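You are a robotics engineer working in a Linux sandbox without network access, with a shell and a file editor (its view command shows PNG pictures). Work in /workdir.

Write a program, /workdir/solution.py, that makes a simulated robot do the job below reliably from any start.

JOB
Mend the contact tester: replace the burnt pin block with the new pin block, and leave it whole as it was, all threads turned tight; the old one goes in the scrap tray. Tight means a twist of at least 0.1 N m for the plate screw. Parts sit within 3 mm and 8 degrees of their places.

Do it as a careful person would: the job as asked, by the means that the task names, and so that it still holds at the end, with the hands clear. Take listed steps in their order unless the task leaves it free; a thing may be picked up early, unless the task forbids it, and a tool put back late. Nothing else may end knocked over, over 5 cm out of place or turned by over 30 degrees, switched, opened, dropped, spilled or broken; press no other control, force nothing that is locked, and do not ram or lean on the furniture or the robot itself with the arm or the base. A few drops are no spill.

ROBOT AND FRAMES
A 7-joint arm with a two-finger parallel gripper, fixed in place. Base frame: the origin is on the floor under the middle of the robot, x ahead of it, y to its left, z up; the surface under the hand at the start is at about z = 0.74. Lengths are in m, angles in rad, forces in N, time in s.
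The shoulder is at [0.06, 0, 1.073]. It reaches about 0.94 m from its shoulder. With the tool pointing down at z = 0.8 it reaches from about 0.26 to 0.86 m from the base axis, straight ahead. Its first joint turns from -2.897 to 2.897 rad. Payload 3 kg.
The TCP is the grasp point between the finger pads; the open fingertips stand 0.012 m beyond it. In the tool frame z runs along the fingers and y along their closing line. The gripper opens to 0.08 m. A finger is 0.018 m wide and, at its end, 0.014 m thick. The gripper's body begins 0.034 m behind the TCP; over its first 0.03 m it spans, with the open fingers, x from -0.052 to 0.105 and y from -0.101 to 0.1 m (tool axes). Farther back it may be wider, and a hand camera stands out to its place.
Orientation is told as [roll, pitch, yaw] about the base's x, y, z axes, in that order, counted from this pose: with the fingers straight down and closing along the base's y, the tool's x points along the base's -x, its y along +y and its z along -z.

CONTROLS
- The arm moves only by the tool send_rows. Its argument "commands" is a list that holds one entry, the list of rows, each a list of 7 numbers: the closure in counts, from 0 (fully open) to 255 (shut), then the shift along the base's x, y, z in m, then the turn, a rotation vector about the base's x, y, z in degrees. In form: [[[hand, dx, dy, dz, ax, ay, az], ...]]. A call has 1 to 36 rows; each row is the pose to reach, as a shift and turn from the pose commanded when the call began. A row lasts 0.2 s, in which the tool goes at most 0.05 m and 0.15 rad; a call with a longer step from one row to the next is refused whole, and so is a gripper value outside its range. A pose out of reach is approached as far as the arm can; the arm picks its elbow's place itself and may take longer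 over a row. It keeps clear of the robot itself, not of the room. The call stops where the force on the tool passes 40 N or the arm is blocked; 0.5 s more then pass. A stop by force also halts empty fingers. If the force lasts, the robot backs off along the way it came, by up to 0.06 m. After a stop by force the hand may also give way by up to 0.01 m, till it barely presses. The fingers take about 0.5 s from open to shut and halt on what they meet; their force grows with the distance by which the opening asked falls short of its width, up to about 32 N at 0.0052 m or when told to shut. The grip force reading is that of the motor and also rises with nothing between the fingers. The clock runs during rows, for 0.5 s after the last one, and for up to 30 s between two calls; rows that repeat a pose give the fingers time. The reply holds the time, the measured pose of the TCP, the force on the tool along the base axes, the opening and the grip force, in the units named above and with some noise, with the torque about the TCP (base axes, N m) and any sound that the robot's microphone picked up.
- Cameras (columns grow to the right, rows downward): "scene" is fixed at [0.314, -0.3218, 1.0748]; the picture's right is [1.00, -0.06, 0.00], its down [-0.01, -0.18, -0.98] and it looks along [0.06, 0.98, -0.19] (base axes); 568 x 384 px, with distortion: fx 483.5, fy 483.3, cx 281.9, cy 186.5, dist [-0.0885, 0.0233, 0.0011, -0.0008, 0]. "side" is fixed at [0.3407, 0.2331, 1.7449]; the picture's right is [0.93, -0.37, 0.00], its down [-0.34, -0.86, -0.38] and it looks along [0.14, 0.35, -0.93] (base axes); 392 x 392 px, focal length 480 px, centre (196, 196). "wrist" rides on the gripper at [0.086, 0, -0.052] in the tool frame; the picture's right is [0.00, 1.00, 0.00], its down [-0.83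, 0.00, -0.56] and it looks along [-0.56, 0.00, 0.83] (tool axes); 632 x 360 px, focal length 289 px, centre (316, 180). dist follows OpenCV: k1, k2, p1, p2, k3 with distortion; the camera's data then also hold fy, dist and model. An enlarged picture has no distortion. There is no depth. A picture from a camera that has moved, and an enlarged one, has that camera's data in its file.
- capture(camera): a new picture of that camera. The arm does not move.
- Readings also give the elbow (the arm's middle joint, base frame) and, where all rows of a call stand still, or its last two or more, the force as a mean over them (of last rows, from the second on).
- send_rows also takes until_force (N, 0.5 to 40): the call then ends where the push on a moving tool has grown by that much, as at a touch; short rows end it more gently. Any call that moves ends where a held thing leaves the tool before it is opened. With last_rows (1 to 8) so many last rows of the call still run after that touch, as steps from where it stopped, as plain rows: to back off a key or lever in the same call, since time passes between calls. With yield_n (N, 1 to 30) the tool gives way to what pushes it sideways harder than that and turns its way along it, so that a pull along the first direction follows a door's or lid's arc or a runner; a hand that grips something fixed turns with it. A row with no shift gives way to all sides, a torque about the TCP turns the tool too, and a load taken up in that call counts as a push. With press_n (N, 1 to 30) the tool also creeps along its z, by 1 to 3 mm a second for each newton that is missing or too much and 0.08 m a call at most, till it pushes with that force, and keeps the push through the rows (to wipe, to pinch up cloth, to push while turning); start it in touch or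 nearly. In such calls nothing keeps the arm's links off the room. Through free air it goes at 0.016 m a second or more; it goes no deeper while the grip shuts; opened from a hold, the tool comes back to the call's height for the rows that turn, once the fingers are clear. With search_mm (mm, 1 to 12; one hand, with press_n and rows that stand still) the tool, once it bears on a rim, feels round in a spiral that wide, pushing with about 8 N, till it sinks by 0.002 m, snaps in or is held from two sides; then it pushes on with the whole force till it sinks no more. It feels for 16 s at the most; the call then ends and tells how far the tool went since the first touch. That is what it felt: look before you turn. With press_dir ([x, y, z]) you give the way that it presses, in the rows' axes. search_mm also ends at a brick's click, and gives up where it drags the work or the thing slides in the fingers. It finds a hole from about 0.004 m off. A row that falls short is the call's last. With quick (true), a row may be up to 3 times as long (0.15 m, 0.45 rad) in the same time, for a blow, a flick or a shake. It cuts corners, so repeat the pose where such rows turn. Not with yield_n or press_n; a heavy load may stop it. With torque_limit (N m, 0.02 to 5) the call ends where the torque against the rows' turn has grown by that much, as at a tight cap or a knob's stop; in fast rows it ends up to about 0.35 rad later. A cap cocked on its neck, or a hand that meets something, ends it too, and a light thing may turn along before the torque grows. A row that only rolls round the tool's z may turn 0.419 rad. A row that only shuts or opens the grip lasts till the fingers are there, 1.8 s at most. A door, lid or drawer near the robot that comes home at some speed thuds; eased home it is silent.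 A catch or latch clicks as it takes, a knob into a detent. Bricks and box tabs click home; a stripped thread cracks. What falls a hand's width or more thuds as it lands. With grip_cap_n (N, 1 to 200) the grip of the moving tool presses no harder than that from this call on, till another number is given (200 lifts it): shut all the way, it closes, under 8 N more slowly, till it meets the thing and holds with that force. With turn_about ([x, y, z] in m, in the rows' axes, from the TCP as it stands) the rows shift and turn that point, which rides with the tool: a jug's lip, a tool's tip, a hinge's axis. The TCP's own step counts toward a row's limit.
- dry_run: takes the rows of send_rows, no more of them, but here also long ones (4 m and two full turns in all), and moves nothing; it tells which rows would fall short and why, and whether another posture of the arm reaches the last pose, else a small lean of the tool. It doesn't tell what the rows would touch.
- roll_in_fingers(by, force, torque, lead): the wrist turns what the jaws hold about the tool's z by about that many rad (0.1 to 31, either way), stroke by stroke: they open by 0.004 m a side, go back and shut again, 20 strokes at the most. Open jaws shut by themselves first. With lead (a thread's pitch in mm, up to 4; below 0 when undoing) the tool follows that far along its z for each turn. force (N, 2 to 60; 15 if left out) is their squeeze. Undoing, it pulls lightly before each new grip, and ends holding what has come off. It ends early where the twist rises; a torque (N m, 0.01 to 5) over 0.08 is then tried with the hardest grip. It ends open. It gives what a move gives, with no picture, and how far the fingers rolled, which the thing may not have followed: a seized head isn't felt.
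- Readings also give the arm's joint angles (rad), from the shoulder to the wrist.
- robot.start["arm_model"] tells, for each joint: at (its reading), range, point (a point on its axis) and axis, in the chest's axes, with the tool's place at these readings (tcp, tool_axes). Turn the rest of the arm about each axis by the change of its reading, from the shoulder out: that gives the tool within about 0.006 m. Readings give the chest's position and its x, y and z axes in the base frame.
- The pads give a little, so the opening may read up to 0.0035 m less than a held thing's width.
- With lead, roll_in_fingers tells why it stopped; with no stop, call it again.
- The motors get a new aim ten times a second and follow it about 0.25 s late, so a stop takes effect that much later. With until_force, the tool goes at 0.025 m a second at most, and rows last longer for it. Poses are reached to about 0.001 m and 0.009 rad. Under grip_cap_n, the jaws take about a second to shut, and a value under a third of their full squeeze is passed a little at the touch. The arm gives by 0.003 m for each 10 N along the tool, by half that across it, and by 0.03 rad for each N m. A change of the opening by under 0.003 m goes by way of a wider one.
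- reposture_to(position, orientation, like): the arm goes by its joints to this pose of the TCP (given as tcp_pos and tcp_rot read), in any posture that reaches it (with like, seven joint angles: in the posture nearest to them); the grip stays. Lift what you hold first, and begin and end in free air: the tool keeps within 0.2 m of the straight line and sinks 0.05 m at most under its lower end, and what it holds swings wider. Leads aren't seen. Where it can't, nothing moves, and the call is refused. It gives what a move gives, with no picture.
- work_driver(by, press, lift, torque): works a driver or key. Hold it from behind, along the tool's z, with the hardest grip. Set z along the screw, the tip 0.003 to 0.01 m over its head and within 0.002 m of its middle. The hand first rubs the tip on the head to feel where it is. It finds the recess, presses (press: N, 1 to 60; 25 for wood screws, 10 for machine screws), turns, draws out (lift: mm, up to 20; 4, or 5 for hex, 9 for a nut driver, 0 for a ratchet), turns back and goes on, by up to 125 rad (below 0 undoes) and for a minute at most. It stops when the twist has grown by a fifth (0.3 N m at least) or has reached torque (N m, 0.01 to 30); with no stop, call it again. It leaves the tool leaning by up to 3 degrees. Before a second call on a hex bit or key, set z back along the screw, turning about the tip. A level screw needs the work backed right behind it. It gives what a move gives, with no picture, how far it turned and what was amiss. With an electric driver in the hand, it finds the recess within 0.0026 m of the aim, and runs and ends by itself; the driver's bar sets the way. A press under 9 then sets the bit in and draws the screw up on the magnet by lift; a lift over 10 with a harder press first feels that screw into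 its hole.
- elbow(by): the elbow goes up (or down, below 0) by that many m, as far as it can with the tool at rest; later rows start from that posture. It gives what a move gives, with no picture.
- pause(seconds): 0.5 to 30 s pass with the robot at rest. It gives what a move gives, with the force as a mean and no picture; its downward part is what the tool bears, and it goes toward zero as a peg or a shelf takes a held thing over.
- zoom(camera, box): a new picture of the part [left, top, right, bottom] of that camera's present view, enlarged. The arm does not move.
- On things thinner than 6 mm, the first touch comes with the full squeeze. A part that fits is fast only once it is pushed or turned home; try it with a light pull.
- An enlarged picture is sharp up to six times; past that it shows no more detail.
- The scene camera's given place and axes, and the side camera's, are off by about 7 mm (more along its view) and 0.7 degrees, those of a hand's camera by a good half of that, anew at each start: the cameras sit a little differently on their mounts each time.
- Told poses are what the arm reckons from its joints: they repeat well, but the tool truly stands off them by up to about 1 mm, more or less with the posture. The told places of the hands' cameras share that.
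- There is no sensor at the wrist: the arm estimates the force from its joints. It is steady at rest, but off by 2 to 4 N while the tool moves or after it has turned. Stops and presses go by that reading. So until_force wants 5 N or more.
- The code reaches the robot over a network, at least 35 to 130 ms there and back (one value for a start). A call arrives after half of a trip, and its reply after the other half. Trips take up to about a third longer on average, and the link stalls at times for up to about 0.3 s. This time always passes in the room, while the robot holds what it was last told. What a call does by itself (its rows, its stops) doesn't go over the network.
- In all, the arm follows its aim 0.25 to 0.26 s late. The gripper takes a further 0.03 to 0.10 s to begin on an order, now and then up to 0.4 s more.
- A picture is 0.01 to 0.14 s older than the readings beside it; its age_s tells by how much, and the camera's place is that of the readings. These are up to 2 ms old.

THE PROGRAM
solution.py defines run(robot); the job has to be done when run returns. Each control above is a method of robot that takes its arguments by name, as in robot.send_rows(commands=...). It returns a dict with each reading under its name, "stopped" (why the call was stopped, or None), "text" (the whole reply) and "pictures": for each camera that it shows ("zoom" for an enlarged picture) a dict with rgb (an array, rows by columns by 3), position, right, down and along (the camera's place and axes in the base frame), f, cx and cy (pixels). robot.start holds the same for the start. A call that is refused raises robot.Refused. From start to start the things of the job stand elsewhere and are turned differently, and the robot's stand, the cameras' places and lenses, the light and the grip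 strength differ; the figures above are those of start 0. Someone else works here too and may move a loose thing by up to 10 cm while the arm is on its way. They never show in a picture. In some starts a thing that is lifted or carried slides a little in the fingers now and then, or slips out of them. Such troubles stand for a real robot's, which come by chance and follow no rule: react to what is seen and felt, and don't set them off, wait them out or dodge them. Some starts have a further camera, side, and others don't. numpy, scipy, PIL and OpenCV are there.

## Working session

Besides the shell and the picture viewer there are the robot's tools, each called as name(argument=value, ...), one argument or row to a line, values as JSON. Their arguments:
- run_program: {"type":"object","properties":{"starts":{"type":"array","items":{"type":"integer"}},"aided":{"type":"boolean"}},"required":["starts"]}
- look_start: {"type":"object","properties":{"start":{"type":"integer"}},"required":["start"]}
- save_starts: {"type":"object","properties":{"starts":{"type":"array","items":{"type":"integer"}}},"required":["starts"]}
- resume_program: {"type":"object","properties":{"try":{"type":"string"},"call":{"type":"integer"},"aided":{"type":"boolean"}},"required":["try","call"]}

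Start 0 reads:
time_s: 0.0
tcp_pos: [0.0574, 0.4601, 1.0648]
tcp_rot: [0.0, 0.0, 0.002]
ft_force: [0.0, 0.0, 0.0]
wrist_torque: [0.0, 0.0, 0.0]
opening: 0.08
grip_force: 0.0
joint angles: [1.054, -0.29, 0.497, 2.365, 0.157, 1.038, 1.45]
elbow: [0.0161, 0.002, 1.3969]
chest position: [0.0, -0.0001, 1.073]
chest axes: [[1.0, 0.0004, 0.0], [-0.0004, 1.0, 0.0], [0.0, 0.0, 1.0]]
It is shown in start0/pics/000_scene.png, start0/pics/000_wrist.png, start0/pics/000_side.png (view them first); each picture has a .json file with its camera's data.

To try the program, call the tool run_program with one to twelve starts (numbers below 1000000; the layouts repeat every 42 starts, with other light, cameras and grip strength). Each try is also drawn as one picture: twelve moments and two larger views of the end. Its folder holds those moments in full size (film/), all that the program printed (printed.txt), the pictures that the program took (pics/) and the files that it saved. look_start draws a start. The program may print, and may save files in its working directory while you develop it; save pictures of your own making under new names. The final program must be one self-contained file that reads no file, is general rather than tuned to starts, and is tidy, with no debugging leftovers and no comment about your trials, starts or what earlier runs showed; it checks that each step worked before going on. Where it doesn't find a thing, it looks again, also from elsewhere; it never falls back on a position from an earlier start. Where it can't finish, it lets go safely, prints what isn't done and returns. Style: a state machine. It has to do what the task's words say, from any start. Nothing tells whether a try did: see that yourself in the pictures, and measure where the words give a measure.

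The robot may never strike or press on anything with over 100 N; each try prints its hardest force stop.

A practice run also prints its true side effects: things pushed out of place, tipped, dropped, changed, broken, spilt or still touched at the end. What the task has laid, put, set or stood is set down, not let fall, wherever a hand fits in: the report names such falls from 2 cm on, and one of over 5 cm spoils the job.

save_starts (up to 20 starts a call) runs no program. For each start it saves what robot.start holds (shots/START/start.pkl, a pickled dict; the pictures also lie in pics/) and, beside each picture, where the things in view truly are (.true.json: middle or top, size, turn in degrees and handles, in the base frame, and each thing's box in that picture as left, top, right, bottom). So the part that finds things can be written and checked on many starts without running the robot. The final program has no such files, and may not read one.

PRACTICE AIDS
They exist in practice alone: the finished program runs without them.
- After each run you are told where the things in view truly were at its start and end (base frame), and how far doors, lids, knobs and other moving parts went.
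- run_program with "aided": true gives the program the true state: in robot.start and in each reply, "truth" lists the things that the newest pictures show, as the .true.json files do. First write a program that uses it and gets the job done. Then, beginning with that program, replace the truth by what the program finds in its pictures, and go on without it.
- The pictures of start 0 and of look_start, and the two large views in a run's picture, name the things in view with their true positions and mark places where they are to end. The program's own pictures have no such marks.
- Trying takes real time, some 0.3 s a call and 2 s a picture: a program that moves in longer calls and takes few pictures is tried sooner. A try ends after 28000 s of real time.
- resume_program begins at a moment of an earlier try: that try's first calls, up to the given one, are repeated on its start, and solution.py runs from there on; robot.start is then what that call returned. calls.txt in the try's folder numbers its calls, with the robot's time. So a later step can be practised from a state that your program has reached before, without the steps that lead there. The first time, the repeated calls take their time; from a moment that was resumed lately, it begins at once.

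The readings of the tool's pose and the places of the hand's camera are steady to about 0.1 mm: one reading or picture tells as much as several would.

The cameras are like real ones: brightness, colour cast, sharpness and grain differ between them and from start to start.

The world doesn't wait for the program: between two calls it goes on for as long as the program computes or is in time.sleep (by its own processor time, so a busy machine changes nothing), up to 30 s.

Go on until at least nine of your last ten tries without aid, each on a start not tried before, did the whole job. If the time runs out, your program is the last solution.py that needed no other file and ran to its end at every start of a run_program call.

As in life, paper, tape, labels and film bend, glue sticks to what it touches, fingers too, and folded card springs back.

```bash
cd /workdir; ls -laR . | head -50; cat start0/pics/*.json; nproc; free -g
```

```text
.:
total 16
drwxr-xr-x  4 agent agent 4096 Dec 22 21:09 .
drwxr-xr-x 22 root  root  4096 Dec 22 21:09 ..
drwxr-xr-x  2 agent agent 4096 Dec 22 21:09 pics
drwxr-xr-x  3 agent agent 4096 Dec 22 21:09 start0

./pics:
total 8
drwxr-xr-x 2 agent agent 4096 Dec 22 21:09 .
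drwxr-xr-x 4 agent agent 4096 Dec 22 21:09 ..

./start0:
total 12
drwxr-xr-x 3 agent agent 4096 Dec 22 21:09 .
drwxr-xr-x 4 agent agent 4096 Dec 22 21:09 ..
drwxr-xr-x 2 agent agent 4096 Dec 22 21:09 pics

./start0/pics:
total 876
drwxr-xr-x 2 agent agent   4096 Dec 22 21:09 .
drwxr-xr-x 3 agent agent   4096 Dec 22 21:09 ..
-rw-r--r-- 1 agent agent    276 Jan  1  1970 000_scene.json
-rw-r--r-- 1 agent agent 288435 Jan  1  1970 000_scene.png
-rw-r--r-- 1 agent agent    196 Jan  1  1970 000_side.json
-rw-r--r-- 1 agent agent 251613 Jan  1  1970 000_side.png
-rw-r--r-- 1 agent agent    195 Jan  1  1970 000_wrist.json
-rw-r--r-- 1 agent agent 329085 Jan  1  1970 000_wrist.png
{"position": [0.314, -0.3218, 1.0748], "right": [0.9982, -0.0598, 0.0], "down": [-0.0111, -0.1848, -0.9827], "along": [0.0587, 0.981, -0.1851], "f": 483.5, "cx": 281.9, "cy": 186.5, "fy": 483.3, "dist": [-0.0885, 0.0233, 0.0011, -0.0008, 0], "model": "radial", "age_s": 0.021}{"position": [0.3407, 0.2331, 1.7449], "right": [0.9309, -0.3654, 0.0], "down": [-0.3379, -0.861, -0.3801], "along": [0.1389, 0.3538, -0.925], "f": 479.8, "cx": 196.0, "cy": 196.0, "age_s": 0.036}{"position": [-0.0299, 0.4602, 1.1164], "right": [-0.0013, 1.0, -0.0003], "down": [0.8257, 0.0013, 0.564], "along": [0.564, 0.0006, -0.8257], "f": 289.1, "cx": 316.0, "cy": 180.0, "age_s": 0.024}2
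               total        used        free      shared  buff/cache   available
Mem:               3           0           3           0           0           3
Swap:              0           0           0
```

View /workdir/start0/pics/000_scene.png

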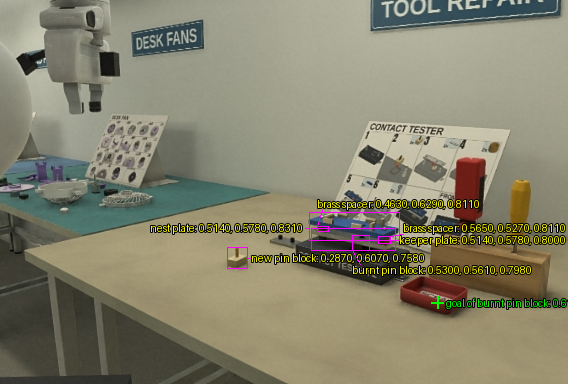

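View /workdir/start0/pics/000_wrist.png

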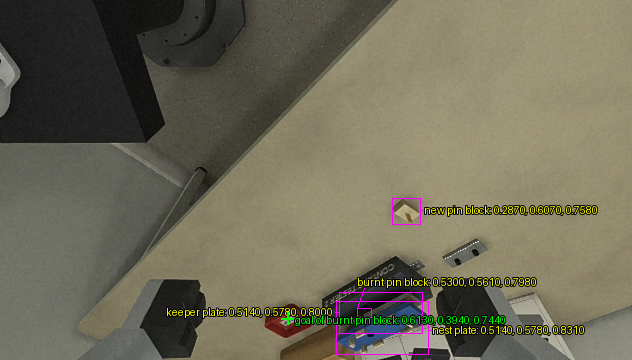

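View /workdir/start0/pics/000_side.png

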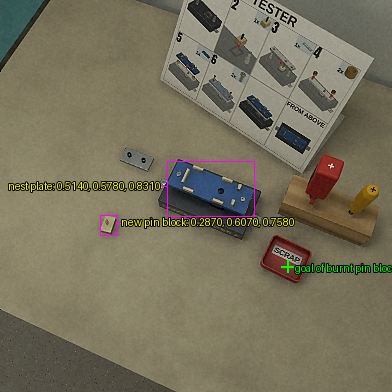

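save_starts(
  starts=[0,1,2,3,4,5,6,7,8,9,10,11,12,13,14,15,16,17,18,19],
)

```text
shots/0: start.pkl, pics/000_scene.true.json, pics/000_wrist.true.json, pics/000_side.true.json
shots/1: start.pkl, pics/000_scene.true.json, pics/000_wrist.true.json, pics/000_side.true.json
shots/2: start.pkl, pics/000_scene.true.json, pics/000_wrist.true.json, pics/000_side.true.json
shots/3: start.pkl, pics/000_scene.true.json, pics/000_wrist.true.json, pics/000_side.true.json
shots/4: start.pkl, pics/000_scene.true.json, pics/000_wrist.true.json, pics/000_side.true.json
shots/5: start.pkl, pics/000_scene.true.json, pics/000_wrist.true.json, pics/000_side.true.json
shots/6: start.pkl, pics/000_scene.true.json, pics/000_wrist.true.json, pics/000_side.true.json
shots/7: start.pkl, pics/000_scene.true.json, pics/000_wrist.true.json, pics/000_side.true.json
shots/8: start.pkl, pics/000_scene.true.json, pics/000_wrist.true.json, pics/000_side.true.json
shots/9: start.pkl, pics/000_scene.true.json, pics/000_wrist.true.json, pics/000_side.true.json
shots/10: start.pkl, pics/000_scene.true.json, pics/000_wrist.true.json, pics/000_side.true.json
shots/11: start.pkl, pics/000_scene.true.json, pics/000_wrist.true.json, pics/000_side.true.json
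shots/12: start.pkl, pics/000_scene.true.json, pics/000_wrist.true.json, pics/000_side.true.json
shots/13: start.pkl, pics/000_scene.true.json, pics/000_wrist.true.json, pics/000_side.true.json
shots/14: start.pkl, pics/000_scene.true.json, pics/000_wrist.true.json, pics/000_side.true.json
shots/15: start.pkl, pics/000_scene.true.json, pics/000_wrist.true.json, pics/000_side.true.json
shots/16: start.pkl, pics/000_scene.true.json, pics/000_wrist.true.json, pics/000_side.true.json
shots/17: start.pkl, pics/000_scene.true.json, pics/000_wrist.true.json, pics/000_side.true.json
shots/18: start.pkl, pics/000_scene.true.json, pics/000_wrist.true.json, pics/000_side.true.json
shots/19: start.pkl, pics/000_scene.true.json, pics/000_wrist.true.json, pics/000_side.true.json
```

```bash
cd /workdir; ls -R shots | head -40; cat shots/0/pics/*.true.json; python3 -c "
import pickle
d=pickle.load(open('shots/0/start.pkl','rb'))
for k,v in d.items():
    if k!='pictures': print(k,v)
for k,v in d['pictures'].items(): print(k,{a:b for a,b in v.items() if a!='rgb'})
"; python3 -V; pip list 2>/dev/null
```

```text
shots:
0
1
10
11
12
13
14
15
16
17
18
19
2
3
4
5
6
7
8
9

shots/0:
pics
start.pkl

shots/0/pics:
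000_scene.json
000_scene.png
000_scene.true.json
000_side.json
000_side.png
000_side.true.json
000_wrist.json
000_wrist.png
000_wrist.true.json

shots/1:
pics
start.pkl
{"time_s": 0.0, "things": [{"name": "new pin block", "centre": [0.287, 0.607, 0.758], "size": [0.024, 0.036, 0.036], "yaw": 144.0, "tilt": 0, "foot_top_z": [0.74, 0.776], "box": [227, 247, 247, 268]}, {"name": "keeper plate", "centre": [0.514, 0.578, 0.8], "size": [0.172, 0.04, 0.008], "yaw": -45.0, "tilt": 0, "foot_top_z": [0.796, 0.804], "box": [311, 228, 395, 250]}, {"name": "brass spacer", "centre": [0.463, 0.629, 0.811], "size": [0.02, 0.02, 0.014], "yaw": -45.0, "tilt": 0, "foot_top_z": [0.804, 0.818], "box": [317, 226, 328, 231]}, {"name": "brass spacer", "centre": [0.565, 0.527, 0.811], "size": [0.02, 0.02, 0.014], "yaw": -45.0, "tilt": 0, "foot_top_z": [0.804, 0.818], "box": [378, 236, 390, 243]}, {"name": "nest plate", "centre": [0.514, 0.578, 0.831], "size": [0.172, 0.058, 0.025], "yaw": -45.0, "tilt": 0, "foot_top_z": [0.818, 0.843], "box": [309, 212, 399, 240]}, {"name": "burnt pin block", "centre": [0.53, 0.561, 0.798], "size": [0.024, 0.036, 0.036], "yaw": -45.0, "tilt": 0, "foot_top_z": [0.78, 0.816], "box": [352, 235, 369, 250]}, {"name": "scrap tray", "top": [0.613, 0.394, 0.744], "size": [0.084, 0.069], "yaw": -49.0}]}{"time_s": 0.0, "things": [{"name": "new pin block", "centre": [0.287, 0.607, 0.758], "size": [0.024, 0.036, 0.036], "yaw": 144.0, "tilt": 0, "foot_top_z": [0.74, 0.776], "box": [100, 215, 117, 235]}, {"name": "keeper plate", "centre": [0.514, 0.578, 0.8], "size": [0.172, 0.04, 0.008], "yaw": -45.0, "tilt": 0, "foot_top_z": [0.796, 0.804]}, {"name": "brass spacer", "centre": [0.463, 0.629, 0.811], "size": [0.02, 0.02, 0.014], "yaw": -45.0, "tilt": 0, "foot_top_z": [0.804,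 0.818]}, {"name": "brass spacer", "centre": [0.565, 0.527, 0.811], "size": [0.02, 0.02, 0.014], "yaw": -45.0, "tilt": 0, "foot_top_z": [0.804, 0.818]}, {"name": "nest plate", "centre": [0.514, 0.578, 0.831], "size": [0.172, 0.058, 0.025], "yaw": -45.0, "tilt": 0, "foot_top_z": [0.818, 0.843], "box": [167, 161, 254, 216]}, {"name": "burnt pin block", "centre": [0.53, 0.561, 0.798], "size": [0.024, 0.036, 0.036], "yaw": -45.0, "tilt": 0, "foot_top_z": [0.78, 0.816]}, {"name": "scrap tray", "top": [0.613, 0.394, 0.744], "size": [0.084, 0.069], "yaw": -49.0}]}{"time_s": 0.0, "things": [{"name": "new pin block", "centre": [0.287, 0.607, 0.758], "size": [0.024, 0.036, 0.036], "yaw": 144.0, "tilt": 0, "foot_top_z": [0.74, 0.776], "box": [392, 198, 420, 224]}, {"name": "keeper plate", "centre": [0.514, 0.578, 0.8], "size": [0.172, 0.04, 0.008], "yaw": -45.0, "tilt": 0, "foot_top_z": [0.796, 0.804], "box": [339, 292, 422, 333]}, {"name": "brass spacer", "centre": [0.463, 0.629, 0.811], "size": [0.02, 0.02, 0.014], "yaw": -45.0, "tilt": 0, "foot_top_z": [0.804, 0.818]}, {"name": "brass spacer", "centre": [0.565, 0.527, 0.811], "size": [0.02, 0.02, 0.014], "yaw": -45.0, "tilt": 0, "foot_top_z": [0.804, 0.818]}, {"name": "nest plate", "centre": [0.514, 0.578, 0.831], "size": [0.172, 0.058, 0.025], "yaw": -45.0, "tilt": 0, "foot_top_z": [0.818, 0.843], "box": [336, 301, 428, 354]}, {"name": "burnt pin block", "centre": [0.53, 0.561, 0.798], "size": [0.024, 0.036, 0.036], "yaw": -45.0, "tilt": 0, "foot_top_z": [0.78, 0.816], "box": [357, 308, 371, 317]}, {"name": "scrap tray", "top": [0.613, 0.394, 0.744], "size": [0.084, 0.069], "yaw": -49.0}]}stopped None
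text time_s: 0.0
tcp_pos: [0.0574, 0.4601, 1.0648]
tcp_rot: [0.0, 0.0, 0.002]
ft_force: [0.0, 0.0, 0.0]
wrist_torque: [0.0, 0.0, 0.0]
opening: 0.08
grip_force: 0.0
joint angles: [1.054, -0.29, 0.497, 2.365, 0.157, 1.038, 1.45]
elbow: [0.0161, 0.002, 1.3969]
chest position: [0.0, -0.0001, 1.073]
chest axes: [[1.0, 0.0004, 0.0], [-0.0004, 1.0, 0.0], [0.0, 0.0, 1.0]]
time_s 0.0
tcp_pos [0.0574, 0.4601, 1.0648]
tcp_rot [0.0, 0.0, 0.002]
ft_force [0.0, 0.0, 0.0]
wrist_torque [0.0, 0.0, 0.0]
opening 0.08
grip_force 0.0
joint angles [1.054, -0.29, 0.497, 2.365, 0.157, 1.038, 1.45]
elbow [0.0161, 0.002, 1.3969]
chest position [0.0, -0.0001, 1.073]
chest axes [[1.0, 0.0004, 0.0], [-0.0004, 1.0, 0.0], [0.0, 0.0, 1.0]]
arm_model {'at': [1.05331, -0.28903, 0.49672, 2.36475, 0.15795, 1.03795, 1.45037], 'range': [[-2.86234, 2.86234], [-1.72788, 1.72788], [-2.86234, 2.86234], [0.10472, 3.03687], [-2.86234, 2.86234], [-0.57596, 3.12414], [-3.64774, 2.07694]], 'point': [[0.06, 0.0, 0.0], [0.06, 0.0, 0.0], [0.0154, -0.0783, 0.3029], [0.0157, 0.0016, 0.3236], [0.047, 0.3726, 0.1987], [0.047, 0.3726, 0.1987], [0.0575, 0.46, 0.0917]], 'axis': [[0.0, 0.0, 1.0], [-0.8691, 0.4946, 0.0], [-0.141, -0.2478, 0.9585], [-0.99, 0.0379, -0.1358], [0.1025, 0.8553, -0.5079], [-0.9929, 0.1187, -0.0004], [0.0004, 0.0001, -1.0]], 'slides': [False, False, False, False, False, False, False], 'tcp': [0.0575, 0.46, -0.0083], 'tool_axes': [[-1.0, -0.0013, -0.0004], [-0.0013, 1.0, 0.0001], [0.0004, 0.0001, -1.0]]}
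scene {'position': array([ 0.314 , -0.3218,  1.0748]), 'right': array([ 0.9982, -0.0598,  0.    ]), 'down': array([-0.0111, -0.1848, -0.9827]), 'along': array([ 0.0587,  0.981 , -0.1851]), 'f': 483.5, 'cx': 281.9, 'cy': 186.5, 'fy': 483.3, 'dist': array([-0.0885,  0.0233,  0.0011, -0.0008,  0.    ]), 'model': 'radial', 'age_s': 0.021}
wrist {'position': array([-0.0299,  0.4602,  1.1164]), 'right': array([-1.3e-03,  1.0e+00, -3.0e-04]), 'down': array([0.8257, 0.0013, 0.564 ]), 'along': array([ 5.640e-01,  6.000e-04, -8.257e-01]), 'f': 289.1, 'cx': 316.0, 'cy': 180.0, 'age_s': 0.024}
side {'position': array([0.3407, 0.2331, 1.7449]), 'right': array([ 0.9309, -0.3654,  0.    ]), 'down': array([-0.3379, -0.861 , -0.3801]), 'along': array([ 0.1389,  0.3538, -0.925 ]), 'f': 479.8, 'cx': 196.0, 'cy': 196.0, 'age_s': 0.036}
Python 3.13.15
```

save_starts(
  starts=[20,21,22,23,24,25,26,27,28,29,30,31,32,33,34,35,36,37,38,39],
)

```text
shots/20: start.pkl, pics/000_scene.true.json, pics/000_wrist.true.json, pics/000_side.true.json
shots/21: start.pkl, pics/000_scene.true.json, pics/000_wrist.true.json, pics/000_side.true.json
shots/22: start.pkl, pics/000_scene.true.json, pics/000_wrist.true.json, pics/000_side.true.json
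shots/23: start.pkl, pics/000_scene.true.json, pics/000_wrist.true.json, pics/000_side.true.json
shots/24: start.pkl, pics/000_scene.true.json, pics/000_wrist.true.json, pics/000_side.true.json
shots/25: start.pkl, pics/000_scene.true.json, pics/000_wrist.true.json, pics/000_side.true.json
shots/26: start.pkl, pics/000_scene.true.json, pics/000_wrist.true.json, pics/000_side.true.json
shots/27: start.pkl, pics/000_scene.true.json, pics/000_wrist.true.json, pics/000_side.true.json
shots/28: start.pkl, pics/000_scene.true.json, pics/000_wrist.true.json, pics/000_side.true.json
shots/29: start.pkl, pics/000_scene.true.json, pics/000_wrist.true.json, pics/000_side.true.json
shots/30: start.pkl, pics/000_scene.true.json, pics/000_wrist.true.json, pics/000_side.true.json
shots/31: start.pkl, pics/000_scene.true.json, pics/000_wrist.true.json, pics/000_side.true.json
shots/32: start.pkl, pics/000_scene.true.json, pics/000_wrist.true.json, pics/000_side.true.json
shots/33: start.pkl, pics/000_scene.true.json, pics/000_wrist.true.json, pics/000_side.true.json
shots/34: start.pkl, pics/000_scene.true.json, pics/000_wrist.true.json, pics/000_side.true.json
shots/35: start.pkl, pics/000_scene.true.json, pics/000_wrist.true.json, pics/000_side.true.json
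shots/36: start.pkl, pics/000_scene.true.json, pics/000_wrist.true.json, pics/000_side.true.json
shots/37: start.pkl, pics/000_scene.true.json, pics/000_wrist.true.json, pics/000_side.true.json
shots/38: start.pkl, pics/000_scene.true.json, pics/000_wrist.true.json, pics/000_side.true.json
shots/39: start.pkl, pics/000_scene.true.json, pics/000_wrist.true.json, pics/000_side.true.json
```

```bash
cd /workdir; python3 - <<'E'
import json,glob
for s in [37,10,23,28,38,39,5]:
    T={}
    for f in glob.glob(f'shots/{s}/pics/*.true.json'):
        for t in json.load(open(f))['things']:
            t.pop('box',None)
            T[json.dumps(t)]=1
    print(s)
    for k in T: print('  ',k)
E
python3 - <<'E'
import cv2,numpy as np
for cam,n in [('side',5),('scene',4)]:
  for k in range(2):
    ims=[cv2.imread(f'/workdir/shots/{s}/pics/000_{cam}.png') for s in range(20*k,20*k+20)]
    ims=[cv2.resize(i,ims[0].shape[1::-1]) for i in ims]
    g=np.vstack([np.hstack(ims[i:i+n]) for i in range(0,20,n)])
    cv2.imwrite(f'/workdir/pics/all_{cam}{k}.png',g)
E
```

```text
37
   {"name": "new pin block", "centre": [0.346, 0.375, 0.758], "size": [0.024, 0.036, 0.036], "yaw": -100.0, "tilt": 0, "foot_top_z": [0.74, 0.776]}
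   {"name": "keeper plate", "centre": [0.514, 0.436, 0.8], "size": [0.172, 0.04, 0.008], "yaw": -45.0, "tilt": 0, "foot_top_z": [0.796, 0.804]}
   {"name": "brass spacer", "centre": [0.463, 0.487, 0.811], "size": [0.02, 0.02, 0.014], "yaw": -45.0, "tilt": 0, "foot_top_z": [0.804, 0.818]}
   {"name": "nest plate", "centre": [0.514, 0.436, 0.831], "size": [0.172, 0.058, 0.025], "yaw": -45.0, "tilt": 0, "foot_top_z": [0.818, 0.843]}
   {"name": "plate screw", "centre": [0.463, 0.487, 0.822], "size": [0.011, 0.011, 0.02], "yaw": -45.0, "tilt": 0, "foot_top_z": [0.812, 0.832]}
   {"name": "plate screw", "centre": [0.565, 0.385, 0.822], "size": [0.011, 0.011, 0.02], "yaw": -45.0, "tilt": 0, "foot_top_z": [0.812, 0.832]}
   {"name": "burnt pin block", "centre": [0.531, 0.42, 0.798], "size": [0.024, 0.036, 0.036], "yaw": -45.0, "tilt": 0, "foot_top_z": [0.78, 0.816]}
   {"name": "scrap tray", "top": [0.613, 0.252, 0.744], "size": [0.084, 0.069], "yaw": -49.0}
   {"name": "electric cross screwdriver", "centre": [0.706, 0.342, 0.899], "size": [0.042, 0.042, 0.134], "yaw": -45.0, "tilt": 0, "foot_top_z": [0.832, 0.966]}
   {"name": "scrap tray", "centre": [0.613, 0.252, 0.752], "size": [0.09, 0.075, 0.025], "yaw": -49.0, "tilt": 0, "foot_top_z": [0.74, 0.765]}
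   {"name": "way bar (green end pushed in: it drives in; red: o", "centre": [0.703, 0.339, 0.848], "moves": "slides", "axis": [-0.71, -0.71, -0.01], "now": 0.005, "shut_open": [-0.005, 0.005]}
   {"name": "electric cross screwdriver shaft", "centre": [0.707, 0.342, 0.795], "moves": "turns", "axis": [-0.01, -0.01, 1.0], "pivot": [0.707, 0.343, 0.746], "now": 0.0, "shut_open": [0.0, 360.0]}
   {"name": "cross screwdriver", "centre": [0.768, 0.282, 0.841], "size": [0.032, 0.028, 0.19], "yaw": -45.0, "tilt": 1, "foot_top_z": [0.746, 0.936]}
   {"name": "leaflet", "centre": [0.586, 0.611, 0.873], "size": [0.42, 0.193, 0.265], "yaw": -48.0, "tilt": 0, "foot_top_z": [0.74, 1.005]}
10
   {"name": "new pin block", "centre": [0.267, 0.712, 0.758], "size": [0.024, 0.036, 0.036], "yaw": 42.0, "tilt": 0, "foot_top_z": [0.74, 0.776]}
   {"name": "keeper plate", "centre": [0.479, 0.542, 0.8], "size": [0.172, 0.04, 0.008], "yaw": -45.0, "tilt": 0, "foot_top_z": [0.796, 0.804]}
   {"name": "brass spacer", "centre": [0.428, 0.593, 0.811], "size": [0.02, 0.02, 0.014], "yaw": -45.0, "tilt": 0, "foot_top_z": [0.804, 0.818]}
   {"name": "nest plate", "centre": [0.479, 0.542, 0.831], "size": [0.172, 0.058, 0.025], "yaw": -45.0, "tilt": 0, "foot_top_z": [0.818, 0.843]}
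   {"name": "plate screw", "centre": [0.428, 0.593, 0.822], "size": [0.011, 0.011, 0.02], "yaw": -45.0, "tilt": 0, "foot_top_z": [0.812, 0.832]}
   {"name": "plate screw", "centre": [0.53, 0.491, 0.822], "size": [0.011, 0.011, 0.02], "yaw": -45.0, "tilt": 0, "foot_top_z": [0.812, 0.832]}
   {"name": "burnt pin block", "centre": [0.495, 0.526, 0.798], "size": [0.024, 0.036, 0.036], "yaw": -45.0, "tilt": 0, "foot_top_z": [0.78, 0.816]}
   {"name": "scrap tray", "top": [0.306, 0.525, 0.744], "size": [0.084, 0.069], "yaw": -140.0}
   {"name": "scrap tray", "centre": [0.306, 0.525, 0.752], "size": [0.09, 0.075, 0.025], "yaw": -140.0, "tilt": 0, "foot_top_z": [0.74, 0.765]}
   {"name": "electric cross screwdriver", "centre": [0.671, 0.448, 0.899], "size": [0.042, 0.042, 0.134], "yaw": -45.0, "tilt": 0, "foot_top_z": [0.832, 0.966]}
   {"name": "way bar (green end pushed in: it drives in; red: o", "centre": [0.667, 0.445, 0.848], "moves": "slides", "axis": [-0.71, -0.71, -0.01], "now": 0.005, "shut_open": [-0.005, 0.005]}
   {"name": "screw stand", "centre": [0.362, 0.701, 0.749], "size": [0.072, 0.036, 0.018], "yaw": -45.0, "tilt": 0, "foot_top_z": [0.74, 0.758]}
23
   {"name": "new pin block", "centre": [0.271, 0.543, 0.758], "size": [0.024, 0.036, 0.036], "yaw": -105.0, "tilt": 0, "foot_top_z": [0.74, 0.776]}
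   {"name": "keeper plate", "centre": [0.443, 0.578, 0.8], "size": [0.172, 0.04, 0.008], "yaw": -45.0, "tilt": 0, "foot_top_z": [0.796, 0.804]}
   {"name": "brass spacer", "centre": [0.392, 0.629, 0.811], "size": [0.02, 0.02, 0.014], "yaw": -45.0, "tilt": 0, "foot_top_z": [0.804, 0.818]}
   {"name": "nest plate", "centre": [0.443, 0.578, 0.831], "size": [0.172, 0.058, 0.025], "yaw": -45.0, "tilt": 0, "foot_top_z": [0.818, 0.843]}
   {"name": "plate screw", "centre": [0.392, 0.629, 0.822], "size": [0.011, 0.011, 0.02], "yaw": -45.0, "tilt": 0, "foot_top_z": [0.812, 0.832]}
   {"name": "plate screw", "centre": [0.494, 0.527, 0.822], "size": [0.011, 0.011, 0.02], "yaw": -45.0, "tilt": 0, "foot_top_z": [0.812, 0.832]}
   {"name": "burnt pin block", "centre": [0.46, 0.561, 0.798], "size": [0.024, 0.036, 0.036], "yaw": -45.0, "tilt": 0, "foot_top_z": [0.78, 0.816]}
   {"name": "scrap tray", "top": [0.359, 0.492, 0.744], "size": [0.084, 0.069], "yaw": 148.0}
   {"name": "electric cross screwdriver", "centre": [0.635, 0.483, 0.899], "size": [0.042, 0.042, 0.134], "yaw": -45.0, "tilt": 0, "foot_top_z": [0.832, 0.966]}
   {"name": "way bar (green end pushed in: it drives in; red: o", "centre": [0.632, 0.48, 0.848], "moves": "slides", "axis": [-0.71, -0.71, -0.01], "now": 0.005, "shut_open": [-0.005, 0.005]}
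   {"name": "scrap tray", "centre": [0.359, 0.492, 0.752], "size": [0.09, 0.075, 0.025], "yaw": 148.0, "tilt": 0, "foot_top_z": [0.74, 0.765]}
   {"name": "cross screwdriver", "centre": [0.697, 0.423, 0.841], "size": [0.032, 0.028, 0.19], "yaw": -45.0, "tilt": 1, "foot_top_z": [0.746, 0.936]}
   {"name": "electric cross screwdriver shaft", "centre": [0.636, 0.484, 0.795], "moves": "turns", "axis": [-0.01, -0.01, 1.0], "pivot": [0.636, 0.484, 0.746], "now": 0.0, "shut_open": [0.0, 360.0]}
28
   {"name": "new pin block", "centre": [0.525, 0.005, 0.758], "size": [0.024, 0.036, 0.036], "yaw": 178.0, "tilt": 0, "foot_top_z": [0.74, 0.776]}
   {"name": "keeper plate", "centre": [0.722, -0.005, 0.8], "size": [0.172, 0.04, 0.008], "yaw": -90.0, "tilt": 0, "foot_top_z": [0.796, 0.804]}
   {"name": "brass spacer", "centre": [0.722, 0.067, 0.811], "size": [0.02, 0.02, 0.014], "yaw": -90.0, "tilt": 0, "foot_top_z": [0.804, 0.818]}
   {"name": "brass spacer", "centre": [0.722, -0.077, 0.811], "size": [0.02, 0.02, 0.014], "yaw": -90.0, "tilt": 0, "foot_top_z": [0.804, 0.818]}
   {"name": "nest plate", "centre": [0.722, -0.005, 0.831], "size": [0.172, 0.058, 0.025], "yaw": -90.0, "tilt": 0, "foot_top_z": [0.818, 0.843]}
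   {"name": "plate screw", "centre": [0.722, 0.067, 0.822], "size": [0.011, 0.011, 0.02], "yaw": -90.0, "tilt": 0, "foot_top_z": [0.812, 0.832]}
   {"name": "plate screw", "centre": [0.722, -0.077, 0.822], "size": [0.011, 0.011, 0.02], "yaw": -90.0, "tilt": 0, "foot_top_z": [0.812, 0.832]}
   {"name": "burnt pin block", "centre": [0.722, -0.028, 0.798], "size": [0.024, 0.036, 0.036], "yaw": -90.0, "tilt": 0, "foot_top_z": [0.78, 0.816]}
   {"name": "scrap tray", "top": [0.615, 0.012, 0.744], "size": [0.084, 0.069], "yaw": 103.0}
   {"name": "scrap tray", "centre": [0.615, 0.012, 0.752], "size": [0.09, 0.075, 0.025], "yaw": 103.0, "tilt": 0, "foot_top_z": [0.74, 0.765]}
   {"name": "screw stand", "centre": [0.752, 0.19, 0.749], "size": [0.072, 0.036, 0.018], "yaw": -90.0, "tilt": 0, "foot_top_z": [0.74, 0.758]}
38
   {"name": "new pin block", "centre": [0.944, 0.075, 0.758], "size": [0.024, 0.036, 0.036], "yaw": 93.0, "tilt": 0, "foot_top_z": [0.74, 0.776]}
   {"name": "keeper plate", "centre": [0.822, 0.145, 0.8], "size": [0.172, 0.04, 0.008], "yaw": -90.0, "tilt": 0, "foot_top_z": [0.796, 0.804]}
   {"name": "brass spacer", "centre": [0.822, 0.217, 0.811], "size": [0.02, 0.02, 0.014], "yaw": -90.0, "tilt": 0, "foot_top_z": [0.804, 0.818]}
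   {"name": "nest plate", "centre": [0.822, 0.145, 0.831], "size": [0.172, 0.058, 0.025], "yaw": -90.0, "tilt": 0, "foot_top_z": [0.818, 0.843]}
   {"name": "burnt pin block", "centre": [0.822, 0.121, 0.798], "size": [0.024, 0.036, 0.036], "yaw": -90.0, "tilt": 0, "foot_top_z": [0.78, 0.816]}
   {"name": "scrap tray", "top": [0.762, -0.055, 0.744], "size": [0.084, 0.069], "yaw": -94.0}
39
   {"name": "new pin block", "centre": [0.5, 0.549, 0.758], "size": [0.024, 0.036, 0.036], "yaw": 113.0, "tilt": 0, "foot_top_z": [0.74, 0.776]}
   {"name": "keeper plate", "centre": [0.585, 0.578, 0.8], "size": [0.172, 0.04, 0.008], "yaw": -45.0, "tilt": 0, "foot_top_z": [0.796, 0.804]}
   {"name": "brass spacer", "centre": [0.534, 0.629, 0.811], "size": [0.02, 0.02, 0.014], "yaw": -45.0, "tilt": 0, "foot_top_z": [0.804, 0.818]}
   {"name": "nest plate", "centre": [0.585, 0.578, 0.831], "size": [0.172, 0.058, 0.025], "yaw": -45.0, "tilt": 0, "foot_top_z": [0.818, 0.843]}
   {"name": "plate screw", "centre": [0.534, 0.629, 0.822], "size": [0.011, 0.011, 0.02], "yaw": -45.0, "tilt": 0, "foot_top_z": [0.812, 0.832]}
   {"name": "plate screw", "centre": [0.636, 0.527, 0.822], "size": [0.011, 0.011, 0.02], "yaw": -45.0, "tilt": 0, "foot_top_z": [0.812, 0.832]}
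   {"name": "burnt pin block", "centre": [0.601, 0.561, 0.798], "size": [0.024, 0.036, 0.036], "yaw": -45.0, "tilt": 0, "foot_top_z": [0.78, 0.816]}
   {"name": "scrap tray", "top": [0.674, 0.435, 0.744], "size": [0.084, 0.069], "yaw": -134.0}
   {"name": "scrap tray", "centre": [0.674, 0.435, 0.752], "size": [0.09, 0.075, 0.025], "yaw": -134.0, "tilt": 0, "foot_top_z": [0.74, 0.765]}
   {"name": "electric cross screwdriver", "centre": [0.777, 0.483, 0.899], "size": [0.042, 0.042, 0.134], "yaw": -45.0, "tilt": 0, "foot_top_z": [0.832, 0.966]}
   {"name": "screw stand", "centre": [0.468, 0.737, 0.749], "size": [0.072, 0.036, 0.018], "yaw": -45.0, "tilt": 0, "foot_top_z": [0.74, 0.758]}
   {"name": "way bar (green end pushed in: it drives in; red: o", "centre": [0.773, 0.48, 0.848], "moves": "slides", "axis": [-0.71, -0.71, -0.01], "now": 0.005, "shut_open": [-0.005, 0.005]}
5
   {"name": "new pin block", "centre": [0.675, 0.515, 0.758], "size": [0.024, 0.036, 0.036], "yaw": 125.0, "tilt": 0, "foot_top_z": [0.74, 0.776]}
   {"name": "keeper plate", "centre": [0.549, 0.472, 0.8], "size": [0.172, 0.04, 0.008], "yaw": -45.0, "tilt": 0, "foot_top_z": [0.796, 0.804]}
   {"name": "brass spacer", "centre": [0.499, 0.523, 0.811], "size": [0.02, 0.02, 0.014], "yaw": -45.0, "tilt": 0, "foot_top_z": [0.804, 0.818]}
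   {"name": "nest plate", "centre": [0.549, 0.472, 0.831], "size": [0.172, 0.058, 0.025], "yaw": -45.0, "tilt": 0, "foot_top_z": [0.818, 0.843]}
   {"name": "plate screw", "centre": [0.499, 0.523, 0.822], "size": [0.011, 0.011, 0.02], "yaw": -45.0, "tilt": 0, "foot_top_z": [0.812, 0.832]}
   {"name": "burnt pin block", "centre": [0.566, 0.455, 0.798], "size": [0.024, 0.036, 0.036], "yaw": -45.0, "tilt": 0, "foot_top_z": [0.78, 0.816]}
   {"name": "scrap tray", "top": [0.648, 0.288, 0.744], "size": [0.084, 0.069], "yaw": -49.0}
   {"name": "screw stand", "centre": [0.433, 0.631, 0.749], "size": [0.072, 0.036, 0.018], "yaw": -45.0, "tilt": 0, "foot_top_z": [0.74, 0.758]}
```

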